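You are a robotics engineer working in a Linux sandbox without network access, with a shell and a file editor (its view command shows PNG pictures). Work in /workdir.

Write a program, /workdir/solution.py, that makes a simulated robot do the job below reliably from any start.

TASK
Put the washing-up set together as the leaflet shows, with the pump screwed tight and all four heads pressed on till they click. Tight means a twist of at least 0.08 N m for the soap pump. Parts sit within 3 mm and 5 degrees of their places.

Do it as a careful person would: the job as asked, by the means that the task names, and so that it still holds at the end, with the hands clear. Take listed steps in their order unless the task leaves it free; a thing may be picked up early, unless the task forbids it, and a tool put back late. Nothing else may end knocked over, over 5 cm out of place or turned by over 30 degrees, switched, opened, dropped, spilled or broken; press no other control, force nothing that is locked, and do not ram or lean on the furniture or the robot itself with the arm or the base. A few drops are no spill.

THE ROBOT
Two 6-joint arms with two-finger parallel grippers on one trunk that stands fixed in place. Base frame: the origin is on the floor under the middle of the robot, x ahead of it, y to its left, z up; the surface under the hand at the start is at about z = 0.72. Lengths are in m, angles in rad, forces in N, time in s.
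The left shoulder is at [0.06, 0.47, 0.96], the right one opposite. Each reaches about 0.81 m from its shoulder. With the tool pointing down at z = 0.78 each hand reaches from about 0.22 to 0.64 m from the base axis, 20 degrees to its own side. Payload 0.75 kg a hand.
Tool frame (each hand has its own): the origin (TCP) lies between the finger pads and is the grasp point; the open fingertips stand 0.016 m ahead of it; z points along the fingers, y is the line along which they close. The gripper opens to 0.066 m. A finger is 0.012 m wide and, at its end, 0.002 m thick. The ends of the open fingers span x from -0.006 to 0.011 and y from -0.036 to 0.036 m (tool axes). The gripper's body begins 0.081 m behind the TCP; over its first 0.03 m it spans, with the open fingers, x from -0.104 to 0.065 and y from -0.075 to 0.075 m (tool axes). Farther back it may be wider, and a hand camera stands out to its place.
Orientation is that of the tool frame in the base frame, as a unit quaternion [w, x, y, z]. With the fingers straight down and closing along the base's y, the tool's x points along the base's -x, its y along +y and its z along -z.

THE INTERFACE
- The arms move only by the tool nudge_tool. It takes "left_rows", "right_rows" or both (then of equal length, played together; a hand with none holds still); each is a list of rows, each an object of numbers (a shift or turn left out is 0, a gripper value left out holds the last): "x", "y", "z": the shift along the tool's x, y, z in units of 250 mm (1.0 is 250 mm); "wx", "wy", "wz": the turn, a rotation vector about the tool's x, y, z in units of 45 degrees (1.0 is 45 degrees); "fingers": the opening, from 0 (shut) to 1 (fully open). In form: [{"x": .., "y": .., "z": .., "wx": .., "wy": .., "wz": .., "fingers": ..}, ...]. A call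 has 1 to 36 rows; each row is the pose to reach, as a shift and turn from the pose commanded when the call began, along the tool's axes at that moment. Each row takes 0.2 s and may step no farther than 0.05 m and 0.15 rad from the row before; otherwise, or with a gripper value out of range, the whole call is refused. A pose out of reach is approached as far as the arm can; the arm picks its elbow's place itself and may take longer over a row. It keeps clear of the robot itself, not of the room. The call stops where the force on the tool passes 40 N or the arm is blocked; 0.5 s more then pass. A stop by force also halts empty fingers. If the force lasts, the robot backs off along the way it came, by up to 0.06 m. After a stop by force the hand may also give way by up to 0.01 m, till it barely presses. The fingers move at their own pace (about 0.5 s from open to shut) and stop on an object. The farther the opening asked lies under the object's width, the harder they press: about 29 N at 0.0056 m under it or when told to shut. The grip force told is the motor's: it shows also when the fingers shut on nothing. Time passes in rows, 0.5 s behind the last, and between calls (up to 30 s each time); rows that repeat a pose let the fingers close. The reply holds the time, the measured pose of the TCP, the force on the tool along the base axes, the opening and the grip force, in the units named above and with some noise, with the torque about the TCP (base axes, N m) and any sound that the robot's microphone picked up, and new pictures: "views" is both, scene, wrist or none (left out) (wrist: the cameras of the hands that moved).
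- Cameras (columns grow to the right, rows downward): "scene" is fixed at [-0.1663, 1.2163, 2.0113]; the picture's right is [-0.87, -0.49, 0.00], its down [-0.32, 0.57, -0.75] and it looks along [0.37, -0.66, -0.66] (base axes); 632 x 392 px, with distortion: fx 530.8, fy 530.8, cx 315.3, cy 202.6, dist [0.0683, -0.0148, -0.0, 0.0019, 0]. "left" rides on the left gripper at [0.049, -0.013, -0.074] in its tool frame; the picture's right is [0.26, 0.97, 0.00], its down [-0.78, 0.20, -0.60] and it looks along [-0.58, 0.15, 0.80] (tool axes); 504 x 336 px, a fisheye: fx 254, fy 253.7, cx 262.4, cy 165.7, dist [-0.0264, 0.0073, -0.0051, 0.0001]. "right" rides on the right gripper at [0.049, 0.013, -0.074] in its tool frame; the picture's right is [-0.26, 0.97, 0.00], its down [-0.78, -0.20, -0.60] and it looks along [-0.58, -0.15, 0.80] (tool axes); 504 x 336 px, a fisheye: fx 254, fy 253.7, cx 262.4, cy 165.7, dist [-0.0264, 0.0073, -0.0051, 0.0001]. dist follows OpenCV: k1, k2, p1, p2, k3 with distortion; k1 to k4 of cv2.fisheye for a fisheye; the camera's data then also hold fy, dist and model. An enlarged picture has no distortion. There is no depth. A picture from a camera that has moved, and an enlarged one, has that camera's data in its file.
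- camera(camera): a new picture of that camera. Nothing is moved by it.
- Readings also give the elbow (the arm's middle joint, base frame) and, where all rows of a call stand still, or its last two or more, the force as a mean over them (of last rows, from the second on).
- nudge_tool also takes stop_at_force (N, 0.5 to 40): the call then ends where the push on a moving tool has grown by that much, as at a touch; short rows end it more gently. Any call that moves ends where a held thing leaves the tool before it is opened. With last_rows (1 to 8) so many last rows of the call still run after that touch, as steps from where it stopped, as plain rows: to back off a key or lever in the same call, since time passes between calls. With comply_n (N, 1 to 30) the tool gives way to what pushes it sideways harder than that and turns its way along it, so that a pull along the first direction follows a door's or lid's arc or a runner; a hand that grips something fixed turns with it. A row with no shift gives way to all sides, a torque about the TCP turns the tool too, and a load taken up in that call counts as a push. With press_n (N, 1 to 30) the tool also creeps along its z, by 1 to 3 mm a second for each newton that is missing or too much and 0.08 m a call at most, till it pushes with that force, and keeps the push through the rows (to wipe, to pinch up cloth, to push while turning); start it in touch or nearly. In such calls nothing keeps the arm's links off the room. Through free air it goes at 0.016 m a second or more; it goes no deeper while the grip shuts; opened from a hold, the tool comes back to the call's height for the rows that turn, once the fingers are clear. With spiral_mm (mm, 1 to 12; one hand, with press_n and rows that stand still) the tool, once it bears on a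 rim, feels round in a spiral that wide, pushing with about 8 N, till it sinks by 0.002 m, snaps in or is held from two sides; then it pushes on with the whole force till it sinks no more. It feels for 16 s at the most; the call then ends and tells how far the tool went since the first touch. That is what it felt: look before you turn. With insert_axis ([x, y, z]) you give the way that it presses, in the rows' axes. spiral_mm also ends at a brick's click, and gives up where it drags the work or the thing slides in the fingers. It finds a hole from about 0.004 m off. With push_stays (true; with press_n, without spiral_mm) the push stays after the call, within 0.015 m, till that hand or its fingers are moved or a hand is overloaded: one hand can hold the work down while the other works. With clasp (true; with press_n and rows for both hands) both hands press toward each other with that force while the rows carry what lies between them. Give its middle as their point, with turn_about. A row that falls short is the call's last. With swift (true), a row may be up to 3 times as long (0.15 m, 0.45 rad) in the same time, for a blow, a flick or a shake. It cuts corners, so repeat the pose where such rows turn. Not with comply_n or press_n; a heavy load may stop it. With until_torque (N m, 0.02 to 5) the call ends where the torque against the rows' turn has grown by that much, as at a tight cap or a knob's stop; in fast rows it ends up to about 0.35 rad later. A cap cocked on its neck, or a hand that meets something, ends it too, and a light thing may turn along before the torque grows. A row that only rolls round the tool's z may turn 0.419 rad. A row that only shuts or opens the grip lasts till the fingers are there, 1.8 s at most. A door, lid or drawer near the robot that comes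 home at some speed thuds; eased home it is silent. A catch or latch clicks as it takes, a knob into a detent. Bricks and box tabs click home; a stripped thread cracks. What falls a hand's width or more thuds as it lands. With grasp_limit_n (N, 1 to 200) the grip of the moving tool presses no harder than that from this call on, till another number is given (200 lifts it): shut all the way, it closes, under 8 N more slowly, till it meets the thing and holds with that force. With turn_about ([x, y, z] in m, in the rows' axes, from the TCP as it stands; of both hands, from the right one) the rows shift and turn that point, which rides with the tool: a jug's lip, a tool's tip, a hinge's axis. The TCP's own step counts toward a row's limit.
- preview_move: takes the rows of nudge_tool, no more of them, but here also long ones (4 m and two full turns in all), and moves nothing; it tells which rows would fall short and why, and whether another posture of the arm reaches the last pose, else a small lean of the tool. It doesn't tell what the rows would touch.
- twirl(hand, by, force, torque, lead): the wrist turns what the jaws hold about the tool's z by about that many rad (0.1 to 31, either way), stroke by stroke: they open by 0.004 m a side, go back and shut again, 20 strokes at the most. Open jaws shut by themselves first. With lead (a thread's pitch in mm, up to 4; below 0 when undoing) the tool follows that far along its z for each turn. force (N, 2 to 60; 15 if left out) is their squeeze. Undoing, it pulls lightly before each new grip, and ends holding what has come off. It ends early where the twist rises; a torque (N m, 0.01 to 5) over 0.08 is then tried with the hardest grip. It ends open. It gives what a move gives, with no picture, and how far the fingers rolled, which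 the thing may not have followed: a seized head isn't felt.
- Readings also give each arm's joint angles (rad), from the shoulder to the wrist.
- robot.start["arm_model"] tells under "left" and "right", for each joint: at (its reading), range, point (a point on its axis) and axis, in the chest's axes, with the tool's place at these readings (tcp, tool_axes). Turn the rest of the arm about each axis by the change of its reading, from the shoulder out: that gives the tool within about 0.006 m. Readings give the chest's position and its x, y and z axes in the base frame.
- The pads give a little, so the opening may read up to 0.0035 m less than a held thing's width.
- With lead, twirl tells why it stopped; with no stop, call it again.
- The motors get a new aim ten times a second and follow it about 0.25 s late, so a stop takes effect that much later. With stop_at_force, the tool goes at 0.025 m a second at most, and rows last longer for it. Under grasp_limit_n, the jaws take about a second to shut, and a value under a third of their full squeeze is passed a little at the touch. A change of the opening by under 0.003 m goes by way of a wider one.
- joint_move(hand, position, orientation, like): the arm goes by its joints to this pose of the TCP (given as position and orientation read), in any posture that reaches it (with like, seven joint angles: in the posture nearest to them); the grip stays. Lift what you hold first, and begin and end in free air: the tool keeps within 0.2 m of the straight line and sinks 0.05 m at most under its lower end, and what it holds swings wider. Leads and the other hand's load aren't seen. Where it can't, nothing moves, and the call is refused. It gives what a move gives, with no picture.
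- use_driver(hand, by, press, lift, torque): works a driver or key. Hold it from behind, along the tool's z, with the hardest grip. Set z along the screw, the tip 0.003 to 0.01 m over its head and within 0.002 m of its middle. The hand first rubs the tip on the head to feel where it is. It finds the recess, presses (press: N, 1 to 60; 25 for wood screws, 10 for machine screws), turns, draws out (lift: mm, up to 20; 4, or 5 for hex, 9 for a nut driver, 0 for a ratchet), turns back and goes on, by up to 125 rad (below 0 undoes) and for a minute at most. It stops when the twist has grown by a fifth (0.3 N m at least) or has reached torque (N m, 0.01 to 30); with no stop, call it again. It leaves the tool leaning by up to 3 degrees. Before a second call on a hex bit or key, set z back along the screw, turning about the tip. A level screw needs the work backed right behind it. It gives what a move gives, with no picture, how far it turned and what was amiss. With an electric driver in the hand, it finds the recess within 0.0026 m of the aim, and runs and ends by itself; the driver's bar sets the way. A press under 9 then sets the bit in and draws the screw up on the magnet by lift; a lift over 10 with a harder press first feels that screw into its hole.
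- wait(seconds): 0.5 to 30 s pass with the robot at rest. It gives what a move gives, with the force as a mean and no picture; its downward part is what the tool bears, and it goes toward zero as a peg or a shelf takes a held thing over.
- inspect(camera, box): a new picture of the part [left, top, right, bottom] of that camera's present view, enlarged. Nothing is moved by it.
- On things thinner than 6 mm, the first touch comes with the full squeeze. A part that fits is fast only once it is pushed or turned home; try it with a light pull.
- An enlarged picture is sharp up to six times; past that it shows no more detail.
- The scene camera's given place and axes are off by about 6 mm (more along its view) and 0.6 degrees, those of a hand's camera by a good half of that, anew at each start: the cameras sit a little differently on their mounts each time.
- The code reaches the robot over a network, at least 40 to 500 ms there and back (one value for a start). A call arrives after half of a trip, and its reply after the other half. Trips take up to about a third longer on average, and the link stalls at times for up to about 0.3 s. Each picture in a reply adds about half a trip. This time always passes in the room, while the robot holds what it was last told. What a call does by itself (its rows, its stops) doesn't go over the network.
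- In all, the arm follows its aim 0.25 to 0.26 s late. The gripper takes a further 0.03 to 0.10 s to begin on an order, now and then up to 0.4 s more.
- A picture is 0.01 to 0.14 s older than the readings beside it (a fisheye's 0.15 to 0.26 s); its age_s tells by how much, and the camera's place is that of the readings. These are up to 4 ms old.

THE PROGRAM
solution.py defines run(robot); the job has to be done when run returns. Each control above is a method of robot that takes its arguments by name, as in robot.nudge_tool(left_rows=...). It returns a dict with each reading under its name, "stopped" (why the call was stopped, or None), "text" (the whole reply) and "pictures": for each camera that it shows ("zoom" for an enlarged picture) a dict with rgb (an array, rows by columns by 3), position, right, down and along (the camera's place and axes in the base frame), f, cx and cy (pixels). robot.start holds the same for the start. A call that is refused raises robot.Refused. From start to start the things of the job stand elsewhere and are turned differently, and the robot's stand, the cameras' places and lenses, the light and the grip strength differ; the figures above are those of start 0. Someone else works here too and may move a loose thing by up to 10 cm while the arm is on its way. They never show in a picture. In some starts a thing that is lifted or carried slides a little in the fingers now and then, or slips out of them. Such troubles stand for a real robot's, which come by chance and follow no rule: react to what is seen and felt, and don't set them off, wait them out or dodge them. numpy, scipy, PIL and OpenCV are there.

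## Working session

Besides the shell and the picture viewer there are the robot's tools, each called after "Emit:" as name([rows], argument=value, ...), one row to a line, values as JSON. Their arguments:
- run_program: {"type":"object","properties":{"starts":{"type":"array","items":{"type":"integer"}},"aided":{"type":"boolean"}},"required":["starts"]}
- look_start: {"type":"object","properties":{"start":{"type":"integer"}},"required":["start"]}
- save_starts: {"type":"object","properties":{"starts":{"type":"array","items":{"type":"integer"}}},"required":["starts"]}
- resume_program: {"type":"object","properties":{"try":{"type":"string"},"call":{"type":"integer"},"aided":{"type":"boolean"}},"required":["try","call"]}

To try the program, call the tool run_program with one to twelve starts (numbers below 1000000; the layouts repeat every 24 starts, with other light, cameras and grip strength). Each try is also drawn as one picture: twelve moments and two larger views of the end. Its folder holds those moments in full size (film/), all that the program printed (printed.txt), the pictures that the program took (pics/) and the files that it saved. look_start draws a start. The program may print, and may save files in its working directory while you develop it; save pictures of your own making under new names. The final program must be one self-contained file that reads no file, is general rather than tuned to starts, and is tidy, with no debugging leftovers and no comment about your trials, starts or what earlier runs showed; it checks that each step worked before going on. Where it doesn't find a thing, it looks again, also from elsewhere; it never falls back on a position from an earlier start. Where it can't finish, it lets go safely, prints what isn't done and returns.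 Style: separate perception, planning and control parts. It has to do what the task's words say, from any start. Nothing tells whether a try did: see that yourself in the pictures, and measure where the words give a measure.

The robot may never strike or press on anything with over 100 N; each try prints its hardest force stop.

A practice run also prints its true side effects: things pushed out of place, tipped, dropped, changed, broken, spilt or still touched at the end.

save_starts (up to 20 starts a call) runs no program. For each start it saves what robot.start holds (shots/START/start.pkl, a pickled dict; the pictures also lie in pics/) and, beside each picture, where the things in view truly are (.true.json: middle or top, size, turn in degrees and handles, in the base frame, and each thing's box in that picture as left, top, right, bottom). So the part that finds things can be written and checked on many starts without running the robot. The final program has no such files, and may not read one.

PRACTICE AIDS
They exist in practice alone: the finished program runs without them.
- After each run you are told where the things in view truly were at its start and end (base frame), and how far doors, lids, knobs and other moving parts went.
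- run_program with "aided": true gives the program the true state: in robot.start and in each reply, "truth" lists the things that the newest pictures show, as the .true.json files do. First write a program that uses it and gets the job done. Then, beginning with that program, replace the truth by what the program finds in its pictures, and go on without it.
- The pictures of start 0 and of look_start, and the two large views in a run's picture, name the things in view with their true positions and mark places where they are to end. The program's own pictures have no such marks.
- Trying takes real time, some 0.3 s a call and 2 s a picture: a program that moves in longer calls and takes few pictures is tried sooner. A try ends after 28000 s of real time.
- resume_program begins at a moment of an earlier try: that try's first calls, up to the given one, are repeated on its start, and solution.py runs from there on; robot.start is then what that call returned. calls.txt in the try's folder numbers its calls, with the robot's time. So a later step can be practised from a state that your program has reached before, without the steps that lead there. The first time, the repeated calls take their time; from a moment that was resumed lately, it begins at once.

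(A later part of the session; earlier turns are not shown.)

```bash
cd /workdir && cat src/o_job.py; awk 'length>120 {print FILENAME": "FNR": "length}' src/*.py
```

```text
# ======================================================================================
# Control: the job
# ======================================================================================

class Job:
    """Works through the leaflet."""

    DETOUR = 2.0
    CENTRED = 1.7 * MM, 3 * DEG         # a part just put in a roomy seat is set right if it is farther off its place
    NEAR = 2.4 * MM, 4 * DEG            # the same for any other part
    ASTRAY = 9 * MM, 25 * DEG           # a part that is farther off is not in its seat at all

    def __init__(self, robot):
        self.world = World(robot.start)
        self.eyes, self.motion = Eyes(robot, self.world), Motion(robot, self.world)
        self.scout = Scout(self.world, self.eyes, self.motion)
        self.hands = Hands(self.world, self.eyes, self.motion)
        self.fitter = Fitter(self.world, self.eyes, self.motion, self.scout, self.hands)
        self.screwer = Screwer(self.world, self.eyes, self.motion, self.hands)
        self.to_do, self.tries_in_hand = list(LEAFLET), 0

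    def work(self):
        for part in self.attempt(self.scout.take_stock, tries=3):
            with suppress(Trouble):
                self.attempt(self.scout.locate, part, tries=1)
        for part in LOOSE:
            with suppress(Trouble):
                self.attempt(self.secure, part, tries=2)
        self.attempt(self.bring_stand_near)
        for seat in LEAFLET:
            self.complete(seat)
            self.to_do.remove(seat)
            if seat.part is BLOCKS["pink"] or not self.to_do:
                self.review()

    def complete(self, seat):
        self.attempt(self.fit, seat, tries=8, then=self.check_stand)
        if seat.joint == "screw":
            self.attempt(self.tighten, seat, then=self.check_stand)
        if seat.part in (PUMP, PUMP_HEAD):
            self.inspect(SEATS[DISPENSER], self.CENTRED)
        elif seat.joint == "loose":
            self.attempt(self.set_right, seat, self.CENTRED if seat.roomy else self.NEAR, then=self.check_stand)

    def review(self):
        for seat in LEAFLET:
            if seat.roomy and seat not in self.to_do:
                self.inspect(seat, self.NEAR)

    def inspect(self, seat, limit):
        """See to a part that later steps may have nudged."""
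        self.attempt(self.scout.check, seat)
        self.attempt(self.set_right, seat, limit, then=self.check_stand)

    def attempt(self, action, *arguments, tries=5, then=None):
        """Do something; after each trouble get clear, do what is to be done then, and begin again."""
        for count in range(tries):
            try:
                if count and then:
                    then()
                return action(*arguments)
            except Trouble as trouble:
                print(f"Trouble: {trouble}.")
                self.recover()
                if count == tries - 1:
                    raise

    def recover(self):
        """Get the hands into free air, with whatever they still hold."""
        world, hands = self.world, self.hands
        for side in sorted(hands.grasps, key=lambda s: s in world.held):
            part = world.held.get(side)
            with suppress(Trouble):
                if part and not hands.is_empty(side):
                    points = apply(world.pose(part), part.spots[0])
                    sunk = (Relief(world).layers[Relief.cells(points)][:, 4] - points[:, 2]).max()
                    self.motion.relax(side)
                    self.motion.rise(side, max(sunk + 20 * MM, 0))
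                else:
                    if part:
                        world.forget(part)
                    hands.let_go(side)

    def finish(self):
        """Put down what is still in a hand, and take the hands away."""
        for part in list(self.world.held.values()):
            with suppress(Trouble):
                self.attempt(self.clear_away, part, [self.world.pose(STAND)], tries=1)
        for side in [*ARMS, *ARMS]:
            with suppress(Trouble):
                self.motion.park(side)
        if self.to_do:
            print("Not done: " + ", ".join(f"{seat.part.name} on {seat.on.name}" for seat in self.to_do) + ".")
        else:
            print("The washing-up set is put together.")

    def secure(self, part):
        """Put a part that might roll off the table in a safe place."""
        world = self.world
        if part in world.known and (world.holder_of(part) or world.is_perched(part)):
            self.clear_away(part, stand_way(world, plan_stand(world)))

    def check_stand(self):
        """See that the stand is still there, and in reach."""
        self.motion.park(*sorted(ARMS, key=lambda side: side in self.world.held))
        if self.world.held:
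            self.scout.locate(STAND)
        else:
            self.bring_stand_near()

    def bring_stand_near(self):
        """Slide the stand to where both arms can work on it."""
        world = self.world
        self.scout.locate(STAND)
        for _ in range(3):
            goal = plan_stand(world)
            if norm(goal - world.pose(STAND)[:2, 3]) < 12 * MM:
                return
            strays = [part for part in LOOSE if part not in world.riders(STAND)]
            for part in in_stands_way(world, goal, strays, 28 * MM):
                self.attempt(self.clear_away, part, stand_way(world, goal))
            step = GraspPlanner(world, STAND, world.pose(STAND), 0, exact=False).drawing(stand_way(world, goal)[-1])
            if not step.side:
                return
            self.hands.slide_stand(step, goal)
            self.scout.locate(STAND)

    def clear_away(self, part, keep_clear):
        if not self.world.holder_of(part):
            self.scout.locate(part)
        self.move_aside(part, *self.plan_aside(part, keep_clear))

    def plan_aside(self, part, keep_clear, for_sides=tuple(ARMS), tried=()):
        places, costs = free_places(self.world, part, keep_clear, for_sides, tried)
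        for grasps in (grasps_of, makeshift_grasps_of):
            planner = GraspPlanner(self.world, part, places, 30 * MM, False, grasps, costs)
            step = planner.picking(may_pass=False)
            if step.side:
                break
        return planner, step

    def move_aside(self, part, planner, step):
        if not self.world.holder_of(part):
            if not step.side:
                raise Trouble(f"the {part.name} cannot be gripped where it lies")
            self.hands.pick(part, step, planner.LIFT)
        side = self.world.holder_of(part)
        step = planner.placing(side, self.hands.grasp_of(side))
        if not step.side:
            raise Trouble(f"there is no place to put the {part.name}")
        self.fitter.set_down(step.side, step.at)

    def fetch(self, seat):
        """Take the part up; one that lies awkwardly is first put in a better spot."""
        world, part, spots = self.world, seat.part, []
        for detours in range(5):
            self.scout.locate(part)
            spots.append(world.middle(part))
            planner = GraspPlanner(world, part, world.seated_pose(seat), seat.hover)
            able = [side for side in ARMS if cheapest(planner.placings[side]).side]
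            if not able:
                raise Trouble(f"no hand reaches the place of the {part.name}")
            step = planner.picking()
            if step.cost > self.DETOUR + 1.5 + 3 * detours:
                planner, aside = self.plan_aside(part, [world.pose(STAND)], able if detours else ARMS, spots[1:])
                if aside.cost + self.DETOUR <= step.cost:
                    self.move_aside(part, planner, aside)
                    continue
            return self.hands.pick(part, step, GraspPlanner.LIFT)
        raise Trouble(f"there is no good grip for the {part.name}")

    def fit(self, seat):
        """Get a part into its seat, from wherever it is by now; one that will not go in is taken up anew."""
        world = self.world
        if not world.in_seat(seat):
            if world.holder_of(seat.part) and self.tries_in_hand >= 3:
                self.clear_away(seat.part, [world.pose(STAND)])
            if not world.holder_of(seat.part):
                self.tries_in_hand = 0
                self.fetch(seat)
            self.tries_in_hand += 1
            step = self.make_ready(seat)
            self.fitter.insert(step.side, seat, step.at)
        self.verify(seat)

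    def make_ready(self, seat):
        """Plan how the held part goes in, and pass it to the other hand if that is better."""
        world, hands, side = self.world, self.hands, self.world.holder_of(seat.part)
        planner = GraspPlanner(world, seat.part, world.seated_pose(seat), seat.hover)
        step = Step()
        if self.eyes.look(side, seat.part)[0]:
            step = planner.placing(side, hands.grasp_of(side))
            passing = planner.passing(side, hands.grasp_of(side), step.cost)
            if passing.side:
                hands.hand_over(side, passing)
                step = planner.placing(passing.side, hands.grasp_of(passing.side))
        if not step.side:
            self.clear_away(seat.part, [world.pose(STAND)])
            raise Trouble(f"the {seat.part.name} could not be fitted as it was held")
        return step

    def verify(self, seat):
        """Make sure that a part is in its seat, from where the cameras are or else from new viewpoints."""
        world, focus = self.world, self.scout.joint_of(seat)
        seen = sum(self.eyes.look(side, seat.on, seat.part, focus=focus)[1] for side in ARMS)
        if seen < 2:
            seen = self.scout.check(seat)
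        astray = np.any(np.subtract(world.misfit(seat), (seat.proud * MM, 0)) > self.ASTRAY)
        if (astray or not seen) and seat.joint != "click":
            world.belief.attach(seat.part.name, None)
            raise Trouble(f"the {seat.part.name} is not in its place")

    def tighten(self, seat):
        if not self.world.in_seat(seat):
            self.fit(seat)
        step = self.screwer.plan()
        if not step.side:
            raise Trouble("the pump cannot be reached from above")
        self.screwer.screw(seat, step)
        self.scout.watch(step.side, seat)
        if self.world.misfit(seat)[0] > 4 * MM:
            raise Trouble("the pump is tight before it is all the way down")

    def set_right(self, seat, limit):
        """Take hold of a part that a second look too finds askew in its seat, and centre it."""
        world = self.world

        def sits_right():
            return np.all(np.less(world.misfit(seat), limit))

        if not world.in_seat(seat):
            self.fit(seat)
        for _ in range(5):
            if sits_right() or self.scout.check(seat) and sits_right():
                return
            step = GraspPlanner(world, seat.part, world.pose(seat.part), 0).picking(0, may_pass=False)
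            if not step.side:
                break
            self.hands.pick(seat.part, step, 0)
            self.fitter.adjust(step.side, seat)
            self.verify(seat)
        distance, angle = world.misfit(seat)
        print(f"The {seat.part.name} sits {distance / MM:.1f} mm and {angle / DEG:.1f} degrees from its place.")


def run(robot):
    job = Job(robot)
    try:
        job.work()
    except Trouble as trouble:
        print(f"Giving up: {trouble}.")
    finally:
        job.finish()
src/c_parts.py: 209: 122
src/f_vision.py: 143: 121
src/g_world.py: 240: 126
src/h_finding.py: 44: 122
src/i_routes.py: 30: 123
src/i_routes.py: 57: 124
src/i_routes.py: 166: 128
src/i_routes.py: 176: 128
src/j_grasps.py: 72: 124
src/j_grasps.py: 132: 121
src/j_grasps.py: 145: 121
src/j_grasps.py: 162: 126
src/j_grasps.py: 174: 129
src/j_grasps.py: 217: 125
src/j_grasps.py: 257: 122
src/k_motion.py: 181: 122
src/l_scout.py: 67: 127
src/m_hands.py: 75: 125
src/n_fitting.py: 14: 126
src/n_fitting.py: 73: 123
```

```bash
cd /workdir && cat src/i_routes.py src/j_grasps.py
```

```text
# ======================================================================================
# Planning: free room, routes, viewpoints and grasps
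# ======================================================================================

class Relief:
    """The heights of the table and of all on it, for telling how much room points have."""

    CELL = 2 * MM
    CORNER = np.array([0.0, -0.9])
    CELLS = (520, 860)
    RADII = np.array([0, 2, 4, 8, 12, 20, 30, 44]) * MM

    def __init__(self, world, without=(), lowest=TABLE):
        heights = np.full(self.CELLS, TABLE, np.float32)
        x, y = (self.CORNER[k] + self.CELL * np.arange(self.CELLS[k]) for k in (0, 1))
        heights[x < BASE_FRONT] = BASE_TOP
        for arm in ARMS.values():
            heights[np.hypot(x[:, None] - arm.shoulder[0], y - arm.shoulder[1]) < 0.1] = arm.shoulder[2] + 0.08
        x, y = x - world.table_middle()[0], y - world.table_middle()[1]
        heights[:, np.abs(y) < LEAFLET_HALF_WIDTH] += np.clip(LEAFLET_SLOPE * (x - LEAFLET_FOOT), 0, 0.28)[:, None]
        heights[x > TABLE_BACK] = heights[:, y < -TABLE_HALF_WIDTH] = TABLE + 1
        carried = {part for held in world.held.values() for part in (held, *world.riders(held))}
        for part in world.known - set(without) - carried:
            points = apply(world.pose(part), part.cloud)
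            np.maximum.at(heights, self.cells(points), points[:, 2].astype(np.float32))
        heights = np.maximum(heights, np.float32(lowest))
        sizes = np.round(2 * self.RADII / self.CELL).astype(int) + 1
        self.layers = np.dstack([cv2.dilate(heights, cv2.getStructuringElement(cv2.MORPH_ELLIPSE, (n, n))) for n in sizes])

    @classmethod
    def cells(cls, points):
        cells = np.clip(((points[..., :2] - cls.CORNER) / cls.CELL).astype(int), 0, np.array(cls.CELLS) - 1)
        return cells[..., 0], cells[..., 1]

    def heights(self, points):
        return self.layers[self.cells(points) + (0,)]

    def room(self, points, beside_only=False):
        """Each point's distance from the relief, up to the largest radius; negative inside it."""
        above = points[..., 2:].astype(np.float32) - self.layers[self.cells(points)]
        if beside_only:
            above = np.sign(above)
        beside = np.hypot(np.maximum(above[..., 1:], 0), self.RADII[:-1].astype(np.float32)).min(axis=-1)
        return np.minimum(np.minimum(above[..., 0], beside), self.RADII[-1])


class SpoutRelief(Relief):
    """A relief in which the room under the pump head's spout counts as free."""

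    def __init__(self, world, without):
        super().__init__(world, [*without, PUMP_HEAD])
        self.head = cKDTree(apply(world.pose(PUMP_HEAD), PUMP_HEAD.spots[0]))

    def room(self, points, beside_only=False):
        return np.minimum(super().room(points, beside_only), self.head.query(points, distance_upper_bound=0.05)[0] - 6 * MM)


def spread_points(poses, points):
    """The points at each pose of a stack."""
    return points @ np.swapaxes(poses[..., :3, :3], -1, -2) + poses[..., None, :3, 3]


@lru_cache(64)
def finger_points(opening):
    sections = np.array(FINGER_SECTIONS, float)
    points = []
    for z in (16, 12, 8, 3, -2, -8, -15, -22, -32, -44, -54):
        x0, x1, inner, outer = (np.interp(z, sections[:, 0], sections[:, k]) for k in range(1, 5))
        points += [(x, sign * (y + opening / MM / 2), z)
                   for x in (x0, (x0 + x1) / 2, x1) for y in (inner, outer) for sign in (-1, 1)]
    return np.array(points) * MM


class Bulk:
    """Points that stand for a hand and its load in the tool frame, each with a radius."""

    def __init__(self, side, opening, load=np.zeros((0, 3))):
        groups = ((finger_points(opening), 0), (ARMS[side].body_points, 10 * MM), (load, 2 * MM))
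        self.points = np.vstack([points for points, _ in groups])
        self.radii = np.concatenate([np.full(len(points), radius) for points, radius in groups])

    @classmethod
    def of(cls, world, side):
        if side not in world.held:
            return cls(side, FULL_OPENING)
        part = world.held[side]
        return cls(side, world.openings[side], apply(inverse(world.tool(side)) @ world.pose(part), part.spots[0][::3]))

    def bottom(self, tools):
        return tools[:, 2, 3] + (tools[:, 2, :3] @ self.points.T - self.radii).min(axis=1)

    def room(self, relief, tools):
        return (relief.room(spread_points(tools, self.points)) - self.radii).min(axis=-1)


HAND_BALLS = np.array([(2, 0, 0, 42), (3, 0, -45, 58), (3, 55, -80, 30), (3, -55, -80, 30), (48, 0, -86, 30),
                       (-78, 0, -107, 45), (0, 0, -125, 50), (0, 0, -195, 55)]) * MM


def arm_balls(world, side, tools):
    """Centres and radii of balls that cover the load, the hand and the forearm at each tool pose."""
    arm, balls = ARMS[side], HAND_BALLS
    if side in world.held:
        part = world.held[side]
        balls = np.vstack([np.r_[apply(inverse(world.tool(side)), world.middle(part)), part.shape.radius], balls])
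    waist, upper = arm.steps(arm.solve(tools))[:2]
    elbow = (waist @ upper)[..., None, :3, 3] + arm.shoulder
    hand = spread_points(tools, balls[:, :3])
    share = np.linspace(0, 0.8, 5)[:, None]
    forearm = elbow * (1 - share) + hand[..., -1:, :] * share
    return np.concatenate([hand, forearm], axis=-2), np.r_[balls[:, 3], np.full(5, 55 * MM)]


def room_between_arms(world, side, tools, other_tool=None, first_ball=0):
    """The room that there truly is, or that the robot believes there is if that is much less."""
    other = OTHER[side]
    true = tools, world.tool(other) if other_tool is None else other_tool
    read = [ARMS[s].forward(world.joints_for(s, at)) for s, at in zip((side, other), true)]
    rooms = []
    for mine, theirs in (true, read):
        (centres, radii), (others, other_radii) = arm_balls(world, side, mine), arm_balls(world, other, theirs)
        room = norm(centres[..., None, :] - others, axis=-1) - radii[:, None] - other_radii
        rooms.append(room[..., first_ball:, first_ball:].min(axis=(-1, -2)))
    return np.minimum(rooms[0], rooms[1] + 10 * MM)


def joint_path(side, corners):
    """Joint angles along straight joint moves, in steps that one row can take."""
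    arm, path = ARMS[side], []
    for a, b in zip(corners, corners[1:]):
        poses = arm.forward(np.linspace(a, b, 21))
        way = norm(np.diff(poses[:, :3, 3], axis=0), axis=1).max()
        turn = norm(rot_vector(poses[1:, :3, :3] @ np.swapaxes(poses[:-1, :3, :3], 1, 2)), axis=1).max()
        count = int(np.ceil(max(20 * way / 0.044, 20 * turn / 0.135, np.abs(b - a).max() / 0.25)))
        path.extend(np.linspace(a, b, count + 1)[1:])
    return np.array(path or corners[-1:])


CRUISING = TABLE + 0.125        # over any loose part, wherever it may have been put meanwhile


def stops_near(world, side, joints, level):
    """Postures that lead away from one: raised over a level, backed off, or swung away from the other arm."""
    arm, tool, stops = ARMS[side], world.tool_at(side, joints), []
    backed = [world.joints_for(side, tool @ shift(z=-back)) for back in (0.05, 0.1)]
    swung = [joints - swing * np.eye(6)[0] for swing in (0.15, 0.35, 0.6)]
    for start in (joints, *backed, *swung):
        place = world.tool_at(side, start)[:3, 3]
        heights = level + np.array((0, 0.025, 0.05, 0.08, 0.12, 0.16, 0.22) if start is joints else (0.05, 0.14))
        rises = np.clip((heights - place[2]) / norm((place - arm.shoulder)[:2]), 0, 0.7)
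        stops += [start - rise * np.eye(6)[1] for rise in np.unique([0, *rises])]
    return [stop for stop in stops[1:] if arm.ease(stop) >= min(arm.ease(joints), 0.03) - 1e-9]


def plan_route(world, relief, side, goal, alone=True):
    """Joint angles along the shortest way to a tool pose that keeps the hand and its load clear of things.

    An arm that moves alone also keeps clear of the other one. Gives None if there is no such way.
    """
    bulk = Bulk.of(world, side)
    ends = np.array([world.joints[side], world.joints_for(side, goal)])
    tools = world.tool_at(side, ends)
    places, room, apart = tools[:, :3, 3], bulk.room(relief, tools), room_between_arms(world, side, tools)
    stops = np.array([*ends, ARMS[side].PARKED, *(s for end in ends for s in stops_near(world, side, end, places[:, 2].max()))])

    @lru_cache(None)
    def spare_room(a, b):
        way = world.tool_at(side, np.linspace(stops[a], stops[b], 2 + int(np.abs(stops[b] - stops[a]).max() / 0.04)))
        easing = 0.25 * norm(way[:, None, :3, 3] - places, axis=2) - 3 * MM
        spare = (bulk.room(relief, way) - np.minimum((room + easing).min(axis=1), 28 * MM)).min()
        midway = norm(way[:, None, :2, 3] - places[:, :2], axis=2).min(axis=1) > 0.06
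        spare = spread_points(way[midway], bulk.points)[..., 2].min(initial=CRUISING + spare) - CRUISING
        if alone:
            spare = (room_between_arms(world, side, way) - np.minimum((apart + easing).min(axis=1), 20 * MM)).min(initial=spare)
        return spare

    for squeeze in np.array([0.01, 7, 14]) * MM:
        lengths = norm((stops[:, None] - stops) * [1, 1, 0.8, 0.4, 0.4, 0.3], axis=2) + 0.1
        while True:
            distances, onward = dijkstra(lengths, indices=1, return_predecessors=True)
            if np.isinf(distances[0]):
                break
            route = [0]
            while route[-1] != 1 and spare_room(*sorted((route[-1], onward[route[-1]]))) > -squeeze:
                route.append(onward[route[-1]])
            if route[-1] == 1:
                return joint_path(side, list(stops[route]))
            lengths[route[-1], onward[route[-1]]] = lengths[onward[route[-1]], route[-1]] = 0
    return None


def heading_from(side, target):
    outward = target - ARMS[side].shoulder
    return np.arctan2(outward[1], outward[0])


def viewing_pose(world, side, target, sight, distance, roll=0.0, raised=17 * DEG):
    """Tool poses that look along the sight lines at a target, which shows above the fingertips."""
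    mount = world.mount(side)
    ahead = mount[:3, :3] @ [0, -np.sin(raised), np.cos(raised)]
    heading, pitch = np.arctan2(sight[..., 1], sight[..., 0]), angle_between(sight, -UP)
    facing = rot_z(heading) @ rot_y(-pitch) @ rot_z(heading_from(side, target) - heading + roll)
    rotation = facing @ rot_y(np.pi) @ rot_between(ahead, UP)
    return pose(rotation, target - sight * np.asarray(distance)[..., None] - rotation @ mount[:3, 3])


def sight_line(heading, pitch):
    """The direction that leans by pitch from straight down toward the heading."""
    return np.stack([np.sin(pitch) * np.cos(heading), np.sin(pitch) * np.sin(heading), -np.cos(pitch)], axis=-1)


def plan_view(world, relief, side, points, blockers, distance, liking, other_tools=()):
    """A tool pose, clear of the other arm's poses too, that shows the points; liking rates sight lines and rolls."""
    arm, target = ARMS[side], points.mean(axis=0)
    heading, pitch, roll, stretch = (a.ravel() for a in np.meshgrid(
        np.arange(0, 360, 15) * DEG, np.arange(5, 80, 10) * DEG, np.arange(-90, 91, 30) * DEG, (1, 1.25, 1.6)))
    sight = sight_line(heading, pitch)
    tools = viewing_pose(world, side, target, sight, distance * stretch, roll)
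    joints = arm.solve(tools)
    cost = (stretch - 1 - liking(sight, roll) + 0.08 * np.abs(joints - world.joints[side]).max(axis=1)
            + 0.1 * np.abs(joints[:, 3]) + np.maximum(joints[:, 0] - 1.25, 0) + np.maximum(0.6 - joints[:, 4], 0)
            + np.where(arm.ease(joints) > 0.12, 0, np.inf))
    order = np.argsort(cost)[:min(900, np.isfinite(cost).sum())]
    free = ((Bulk.of(world, side).room(relief, tools[order]) > 25 * MM)
            & (arm.ease(world.joints_for(side, tools[order])) > 0.03))
    for other_tool in (world.tool(OTHER[side]), *other_tools):
        free &= room_between_arms(world, side, tools[order], other_tool) > 20 * MM
    for swing in (0.08, 0.16, 0.26, 0.4):
        free &= room_between_arms(world, side, arm.forward(joints[order] - swing * np.eye(6)[0])) > 20 * MM
    best = np.inf, None
    for k in order[free][:150]:
        if cost[k] >= best[0]:
            break
        hidden = 1 - in_sight(target - sight[k] * distance * stretch[k], points, blockers).mean()
        if cost[k] + 2 * hidden < best[0]:
            best = cost[k] + 2 * hidden, tools[k]
    return best[1]


def survey_poses(world, side):
    """Tool poses whose pictures cover this arm's side of the table, from the outside inward."""
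    arm, poses = ARMS[side], []
    targets = ((-0.15, 0.68), (-0.2, 0.5), (-0.15, 0.33), (0.17, 0.5), (0.12, 0.68), (0.4, 0.68),
               (0.55, 0.5), (0.45, 0.33), (1.0, 0.36), (0.92, 0.53), (0.68, 0.68))
    for k, (heading, radius) in enumerate(targets):
        target, eye = (arm.shoulder * [1, 1, 0] + rot_z(arm.sign * turn) @ [out, 0, z] for turn, out, z in (
            (heading, radius, TABLE + 0.02), (max(heading, 0.08), 0.06 + 0.6 * radius, TABLE + 0.33)))
        poses.append(viewing_pose(world, side, target, unit(target - eye), norm(target - eye),
                                  (-1) ** k * 14 * DEG, 10 * DEG))
    return poses


@dataclass
class Grasp:
    hold: np.ndarray        # the tool's pose in the part's frame
    width: float
    back: float             # how far the tool has to back off to be clear of the part
    cost: float
    firm: bool
    sink: float = 0.0
    spare: float = 14 * MM  # by how much the fingers open wider than the part

    @property
    def opening(self):
        return min(self.width + self.spare, FULL_OPENING)

    @property
    def parting(self):
        return min(self.width + 8 * MM, FULL_OPENING)

    def at(self, hold):
        return replace(self, hold=hold)


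@lru_cache(None)
def grasps_of(part):
    grasps = []
    for pinch in part.pinches:
        between = pose(rot_z(pinch.turn * DEG), np.array([pinch.x, pinch.y, pinch.height]) * MM)
        for angle, roll in itertools.product(range(pinch.angles[0], pinch.angles[1] + 1, 10), (0, np.pi)):
            hold = between @ pose(rot_y(np.pi + angle * DEG) @ rot_z(roll)) @ shift(*-PINCH_POINT)
            points = apply(inverse(hold), part.spots[0])
            near = (np.abs(points[:, 0]) < 20 * MM) & (np.abs(points[:, 1]) < 40 * MM)
            grasps.append(Grasp(hold, pinch.width * MM, 38 * MM - points[near, 2].min(), pinch.cost, pinch.firm,
                                pinch.sink * MM))
    return grasps


@lru_cache(None)
def makeshift_grasps_of(part):
    """Shallow and slanting pinches, for getting a part out of an awkward or far spot."""
    grasps = []
    for grasp, slant in itertools.product(grasps_of(part), (0, -12, 12, -28, 28)):
        hold = grasp.hold @ shift(*PINCH_POINT) @ pose(rot_x(slant * DEG)) @ shift(*-PINCH_POINT - 2 * MM * UP)
        x, y, z = apply(inverse(hold), part.spots[0]).T
        passed = np.abs(y[(np.abs(x - PINCH_POINT[0]) < 6 * MM) & (np.abs(y) < 45 * MM) & (z < 16 * MM)])
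        spare = max(2 * passed.max(initial=0) - grasp.width, 0) + 8 * MM
        if grasp.width + spare < FULL_OPENING + 8 * MM:
            grasps.append(replace(grasp, hold=hold, cost=grasp.cost + 1 + abs(slant) / 15, firm=False, spare=spare))
    return grasps


def posture_cost(side, joints):
    """Stretched elbows, straight wrists and joints near their ends work badly."""
    ease, q = ARMS[side].ease(joints), np.moveaxis(joints, -1, 0)
    shortfalls = (1.1 - q[2]) / 0.55, (0.6 - q[4]) / 0.4, (0.25 - ease) / 0.3
    cost = sum(np.maximum(s, 0) ** 2 for s in shortfalls) + 0.05 * q[3] ** 2 + 0.03 * q[5] ** 2
    return np.where(ease > 0.04, cost, np.inf)


@lru_cache(None)
def hand_cloud(side, millimetres):
    shapes = ARMS[side].hand_shapes(np.eye(4), millimetres * MM)
    return [apply(at, shape.scatter(500)[0]) for shape, at in shapes]


def room_between_hands(giver, given, taken):
    """The room to spare with both hands on the part, coming and going along their own axes."""
    relative = inverse(given.hold) @ taken.hold
    spare = min(norm(apply(relative, PINCH_POINT) - PINCH_POINT) - 15 * MM, (0.12 - relative[2, 2]) * 40 * MM, 4 * MM)
    if spare > 0:
        tree = cKDTree(np.vstack(hand_cloud(giver, round(given.width / MM)) + hand_cloud(giver, round(given.opening / MM))))
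        for opening, back in ((taken.width, 0), (taken.opening, 0), (taken.opening, 15 * MM)):
            for points, room in zip(hand_cloud(OTHER[giver], round(opening / MM)), (7 * MM, 7 * MM, 30 * MM)):
                gaps = tree.query(apply(relative @ shift(z=-back), points), distance_upper_bound=room + spare)[0]
                spare = min(spare, gaps.min() - room)
                if spare <= 0:
                    return spare
    return spare


MEETING_POSES = pose(Rotation.random(900, random_state=0).as_matrix(),
                     np.tile([(0.38, 0, 1.02), (0.36, 0.1, 1.02), (0.36, -0.1, 1.02)], (300, 1)))


@dataclass
class Step:
    """A planned move of one hand, with the cost of it and of all that follows."""
    cost: float = np.inf
    side: str = None
    grasp: Grasp = None
    at: np.ndarray = None   # the part's pose


def cheapest(steps):
    return min([Step(), *steps], key=lambda step: step.cost)


class GraspPlanner:
    """Finds how to bring a part to one of its goal poses: in one hand, or passed to the other."""

    PASSING, REVERSING = 1.3, 2.0
    LIFT = 40 * MM

    def __init__(self, world, part, goals, rise, exact=True, grasps=grasps_of, goal_costs=(0,)):
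        self.world, self.part, self.rise, self.exact, self.grasps = world, part, rise, exact, grasps(part)
        self.relief = (SpoutRelief if PUMP_HEAD in world.riders(part) else Relief)(world, [part])
        self.goals = (np.reshape(goals, (-1, 1, 4, 4)) @ part.symmetries).reshape(-1, 4, 4)
        self.goal_costs = np.repeat(goal_costs, len(part.symmetries))

    def _best(self, side, grasp, poses, rise, opening, tilt_cost=0.8, extra=0.0):
        """The best of a part's poses for having it in this grasp there, coming from above or going up."""
        tools, extra, bulk = poses @ grasp.hold, np.broadcast_to(extra, len(poses)), Bulk(side, opening)
        possible = (tools[:, 2, 2] < 0.05) & (bulk.bottom(tools) > TABLE + 1 * MM)
        cost = np.where(possible, extra + posture_cost(side, ARMS[side].solve(tools)), np.inf)
        some = np.argsort(cost)[:min(14, np.isfinite(cost).sum())]
        if not len(some):
            return Step()
        tools = tools[some]
        ways = np.stack([tools, tools @ shift(z=-grasp.back / 2), tools @ shift(z=-grasp.back), shift(z=rise) @ tools])
        room = bulk.room(self.relief, ways[:3]).min(axis=0)
        sight = np.linspace(ARMS[side].mount[:3, 3], PINCH_POINT, 8)[:5]
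        blind = self.relief.room(spread_points(tools, sight)).min(axis=1) < 3 * MM
        cost = (extra[some] + np.array([1, 0.01, 0.2, 0.3]) @ posture_cost(side, self.world.joints_for(side, ways))
                + np.where(room > 1 * MM, 2.5 * np.exp(-room / (3.5 * MM)), np.inf)
                + tilt_cost * (1 + tools[:, 2, 2]) + 0.6 * blind)
        return Step(cost.min(), side, grasp, poses[some[cost.argmin()]])

    def placing(self, side, grasp):
        if self.exact and not grasp.firm:
            return Step()
        return self._best(side, grasp, self.goals, self.rise, grasp.parting, 2.5 if self.exact else 0.8, self.goal_costs)

    @cached_property
    def placings(self):
        return {side: [self.placing(side, grasp) for grasp in self.grasps] for side in ARMS}

    def passing(self, giver, given, worst=np.inf):
        """How and where the other hand best takes the part over."""
        taker, best = OTHER[giver], Step(worst)
        symmetries = self.part.symmetries if self.part.fold else self.part.symmetries[::3]
        tools = MEETING_POSES
        own = 0.5 * posture_cost(giver, ARMS[giver].solve(tools))
        tools, own = tools[own < 0.4], own[own < 0.4]
        for placing in sorted(self.placings[taker], key=lambda step: step.cost + (step.grasp.cost if step.grasp else 0)):
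            onward = self.PASSING + placing.cost + (placing.grasp.cost if placing.grasp else 0)
            if not onward + 0.2 < best.cost:
                break
            for symmetry in symmetries:
                taken = placing.grasp.at(symmetry @ placing.grasp.hold)
                spare = room_between_hands(giver, given, taken)
                if spare > 0:
                    tightness = 1 - spare / (4 * MM)
                    best = cheapest([best, self._meeting(giver, given, taken, tools, own + onward + tightness)])
        return best if best.side else Step()

    def _meeting(self, giver, given, taken, tools, cost):
        taker, poses = OTHER[giver], tools @ inverse(given.hold)
        others = poses @ taken.hold
        cost = cost + 0.3 * (1 + given.hold[:3, 2] @ taken.hold[:3, 2]) + sum(
            0.25 * posture_cost(side, ARMS[side].solve(at @ shift(z=-back)))
            for side, at, back in ((taker, others, 0), (taker, others, taken.back + 0.03), (giver, tools, given.back + 0.03)))
        for k in np.argsort(cost)[:8]:
            if all(Bulk(side, FULL_OPENING).room(self.relief, at) > 25 * MM
                   and ARMS[side].ease(self.world.joints_for(side, at)) > 0.1
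                   for side, at in ((giver, tools[k]), (taker, others[k]))) \
                    and room_between_arms(self.world, giver, tools[k], others[k], -11) > 0:
                return Step(cost[k], taker, taken, poses[k])
        return Step()

    def drawing(self, goal):
        """How best to take hold of the part for drawing it over the table to the goal."""
        picks = (self._best(side, grasp, self.goals, 0, grasp.opening) for side in ARMS for grasp in self.grasps)
        return cheapest(replace(pick, cost=pick.cost + self._best(pick.side, pick.grasp, goal[None], 0, pick.grasp.opening).cost)
                        for pick in picks if pick.side)

    def picking(self, lift=LIFT, may_pass=True):
        """How best to take the part from where it lies; of a reversible part either end may be taken for the top."""
        poses, extra = self.world.pose(self.part) @ self.part.symmetries, 0.0
        if self.part.reversible:
            poses = np.concatenate([poses, self.part.turned_over(poses, 180)])
            extra = self.REVERSING * (poses[:, 2, 2] < -0.5)
        picks = [(self._best(side, grasp, poses, lift, grasp.opening, extra=extra), placing)
                 for side in ARMS for grasp, placing in zip(self.grasps, self.placings[side])]
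        picks = sorted(((pick.cost + pick.grasp.cost, pick, placing) for pick, placing in picks if pick.cost < np.inf),
                       key=lambda item: item[0])
        best = cheapest(Step(cost + placing.cost, pick.side, pick.grasp, pick.at) for cost, pick, placing in picks)
        for cost, pick, _ in picks[:24] if may_pass else ():
            passing = self.passing(pick.side, pick.grasp, best.cost - cost)
            best = cheapest([best, Step(cost + passing.cost, pick.side, pick.grasp, pick.at)])
        return best


def stand_way(world, goal):
    """The stand's poses on a straight slide to a place."""
    at = world.pose(STAND)
    return [shift(*share * (goal - at[:2, 3])) @ at for share in np.linspace(0, 1, 8)]


def in_stands_way(world, goal, things, margin):
    way = stand_way(world, goal)
    found = []
    for part in things:
        if part in world.known:
            points = apply(world.pose(part), part.shape.edge_points[::5])
            distances = [STAND.distance_beside(at, points).min() for at in way]
            if min(distances) < min(margin, distances[0] - 1 * MM) or distances[0] == 0 and part in LOOSE:
                found.append(part)
    return found


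def stand_cost(world, place):
    """How awkward the work would be with the stand at a place."""
    at = pose(world.pose(STAND)[:3, :3], (*place, TABLE))
    seats = np.array([(-39, -27, 0), (28, -27, 0), (47.5, -27, 0), (-65, 45, 0), (65, 45, 0)]) * MM
    left, right = (norm((apply(at, seats) - arm.shoulder)[:, :2], axis=1) for arm in ARMS.values())
    reaches = np.array([left[:2].max(), right[:2].max(), left[3:].max(), right[3:].max(), np.minimum(left, right)[:3].max()])
    return np.sum((np.maximum(reaches - (0.535, 0.6, 0.63, 0.59, 0.555), 0) / (0.03, 0.03, 0.03, 0.03, 0.015)) ** 2)


def plan_stand(world):
    """Where to slide the stand so that both arms reach all its seats."""
    here = world.pose(STAND)[:2, 3]
    near_edge = here[0] - apply(world.pose(STAND), STAND.shape.corners)[:, 0].min()
    places = np.mgrid[BASE_FRONT + near_edge + 0.04:0.5:0.015, -0.12:0.12:0.015].reshape(2, -1).T
    costs = np.array([stand_cost(world, place) + 1.3 + 3 * norm(place - here) for place in places])
    best = stand_cost(world, here), here
    for k in np.argsort(costs):
        if costs[k] < best[0] and not in_stands_way(world, places[k], (BEECH, WALNUT), 12 * MM):
            cost = costs[k] + 0.7 * len(in_stands_way(world, places[k], LOOSE, 28 * MM))
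            best = min(best, (cost, places[k]), key=lambda item: item[0])
    return best[1]


def free_places(world, part, keep_clear, for_sides, tried):
    """Resting poses on open spots for these arms, away from the stand's given poses, and how awkward each is.

    The more spots have been tried in vain, the more it matters to turn the part the right way up.
    """
    relief, middle = Relief(world, [part]), part.shape.middle
    grid = pose(place=np.mgrid[0.295:0.62:0.025, -0.55:0.56:0.025, 0:1].reshape(3, -1).T)
    places, costs = [], []
    for rest in part.rests + part.topples:
        quarter_turns = np.ceil(abs(rest[0] - part.rests[0][0]) / 90)
        awkward = 1.0 if rest in part.topples else quarter_turns * (1.5 + 3 * len(tried))
        yaws = np.arange(0, 360 / (1 if rest[0] % 180 else part.fold or 12), 30) * DEG
        poses = (grid[:, None] @ [part.resting(rest, yaw, UP) for yaw in yaws]).reshape(-1, 4, 4)
        points = spread_points(poses, middle + 1.2 * (part.spots[0][::7] - middle))
        floor = world.floor(points)
        poses[:, 2, 3] += floor[:, 0] - TABLE
        room = relief.room(points * [1, 1, 0] + UP * (TABLE + BOARD_THICKNESS + 10 * MM), beside_only=True).min(axis=1)
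        good = (room >= 12 * MM) & (np.ptp(floor, axis=1) == 0) & world.on_table(points, 0.03).all(axis=1)
        for at in keep_clear:
            good &= STAND.distance_beside(at, points).min(axis=1) > 0.05
        distances = {side: norm((points.mean(axis=1) - arm.shoulder)[:, :2], axis=1) for side, arm in ARMS.items()}
        for giver, taker in itertools.product(ARMS, for_sides):
            cost = ((distances[taker] - 0.44) / 0.13) ** 4 + 0.3 * np.abs(poses[:, 1, 3]) + 25 * (Relief.RADII[-1] - room)
            cost += sum(2 * (norm(poses[:, :3, 3] - spot, axis=1) < 0.12) for spot in tried)
            some = [k for k in np.argsort(cost) if good[k] and distances[giver][k] < 0.69][:max(3 * len(yaws), 10)]
            places.append(poses[some])
            costs.append(cost[some] + awkward)
    return np.concatenate(places), np.concatenate(costs)
```

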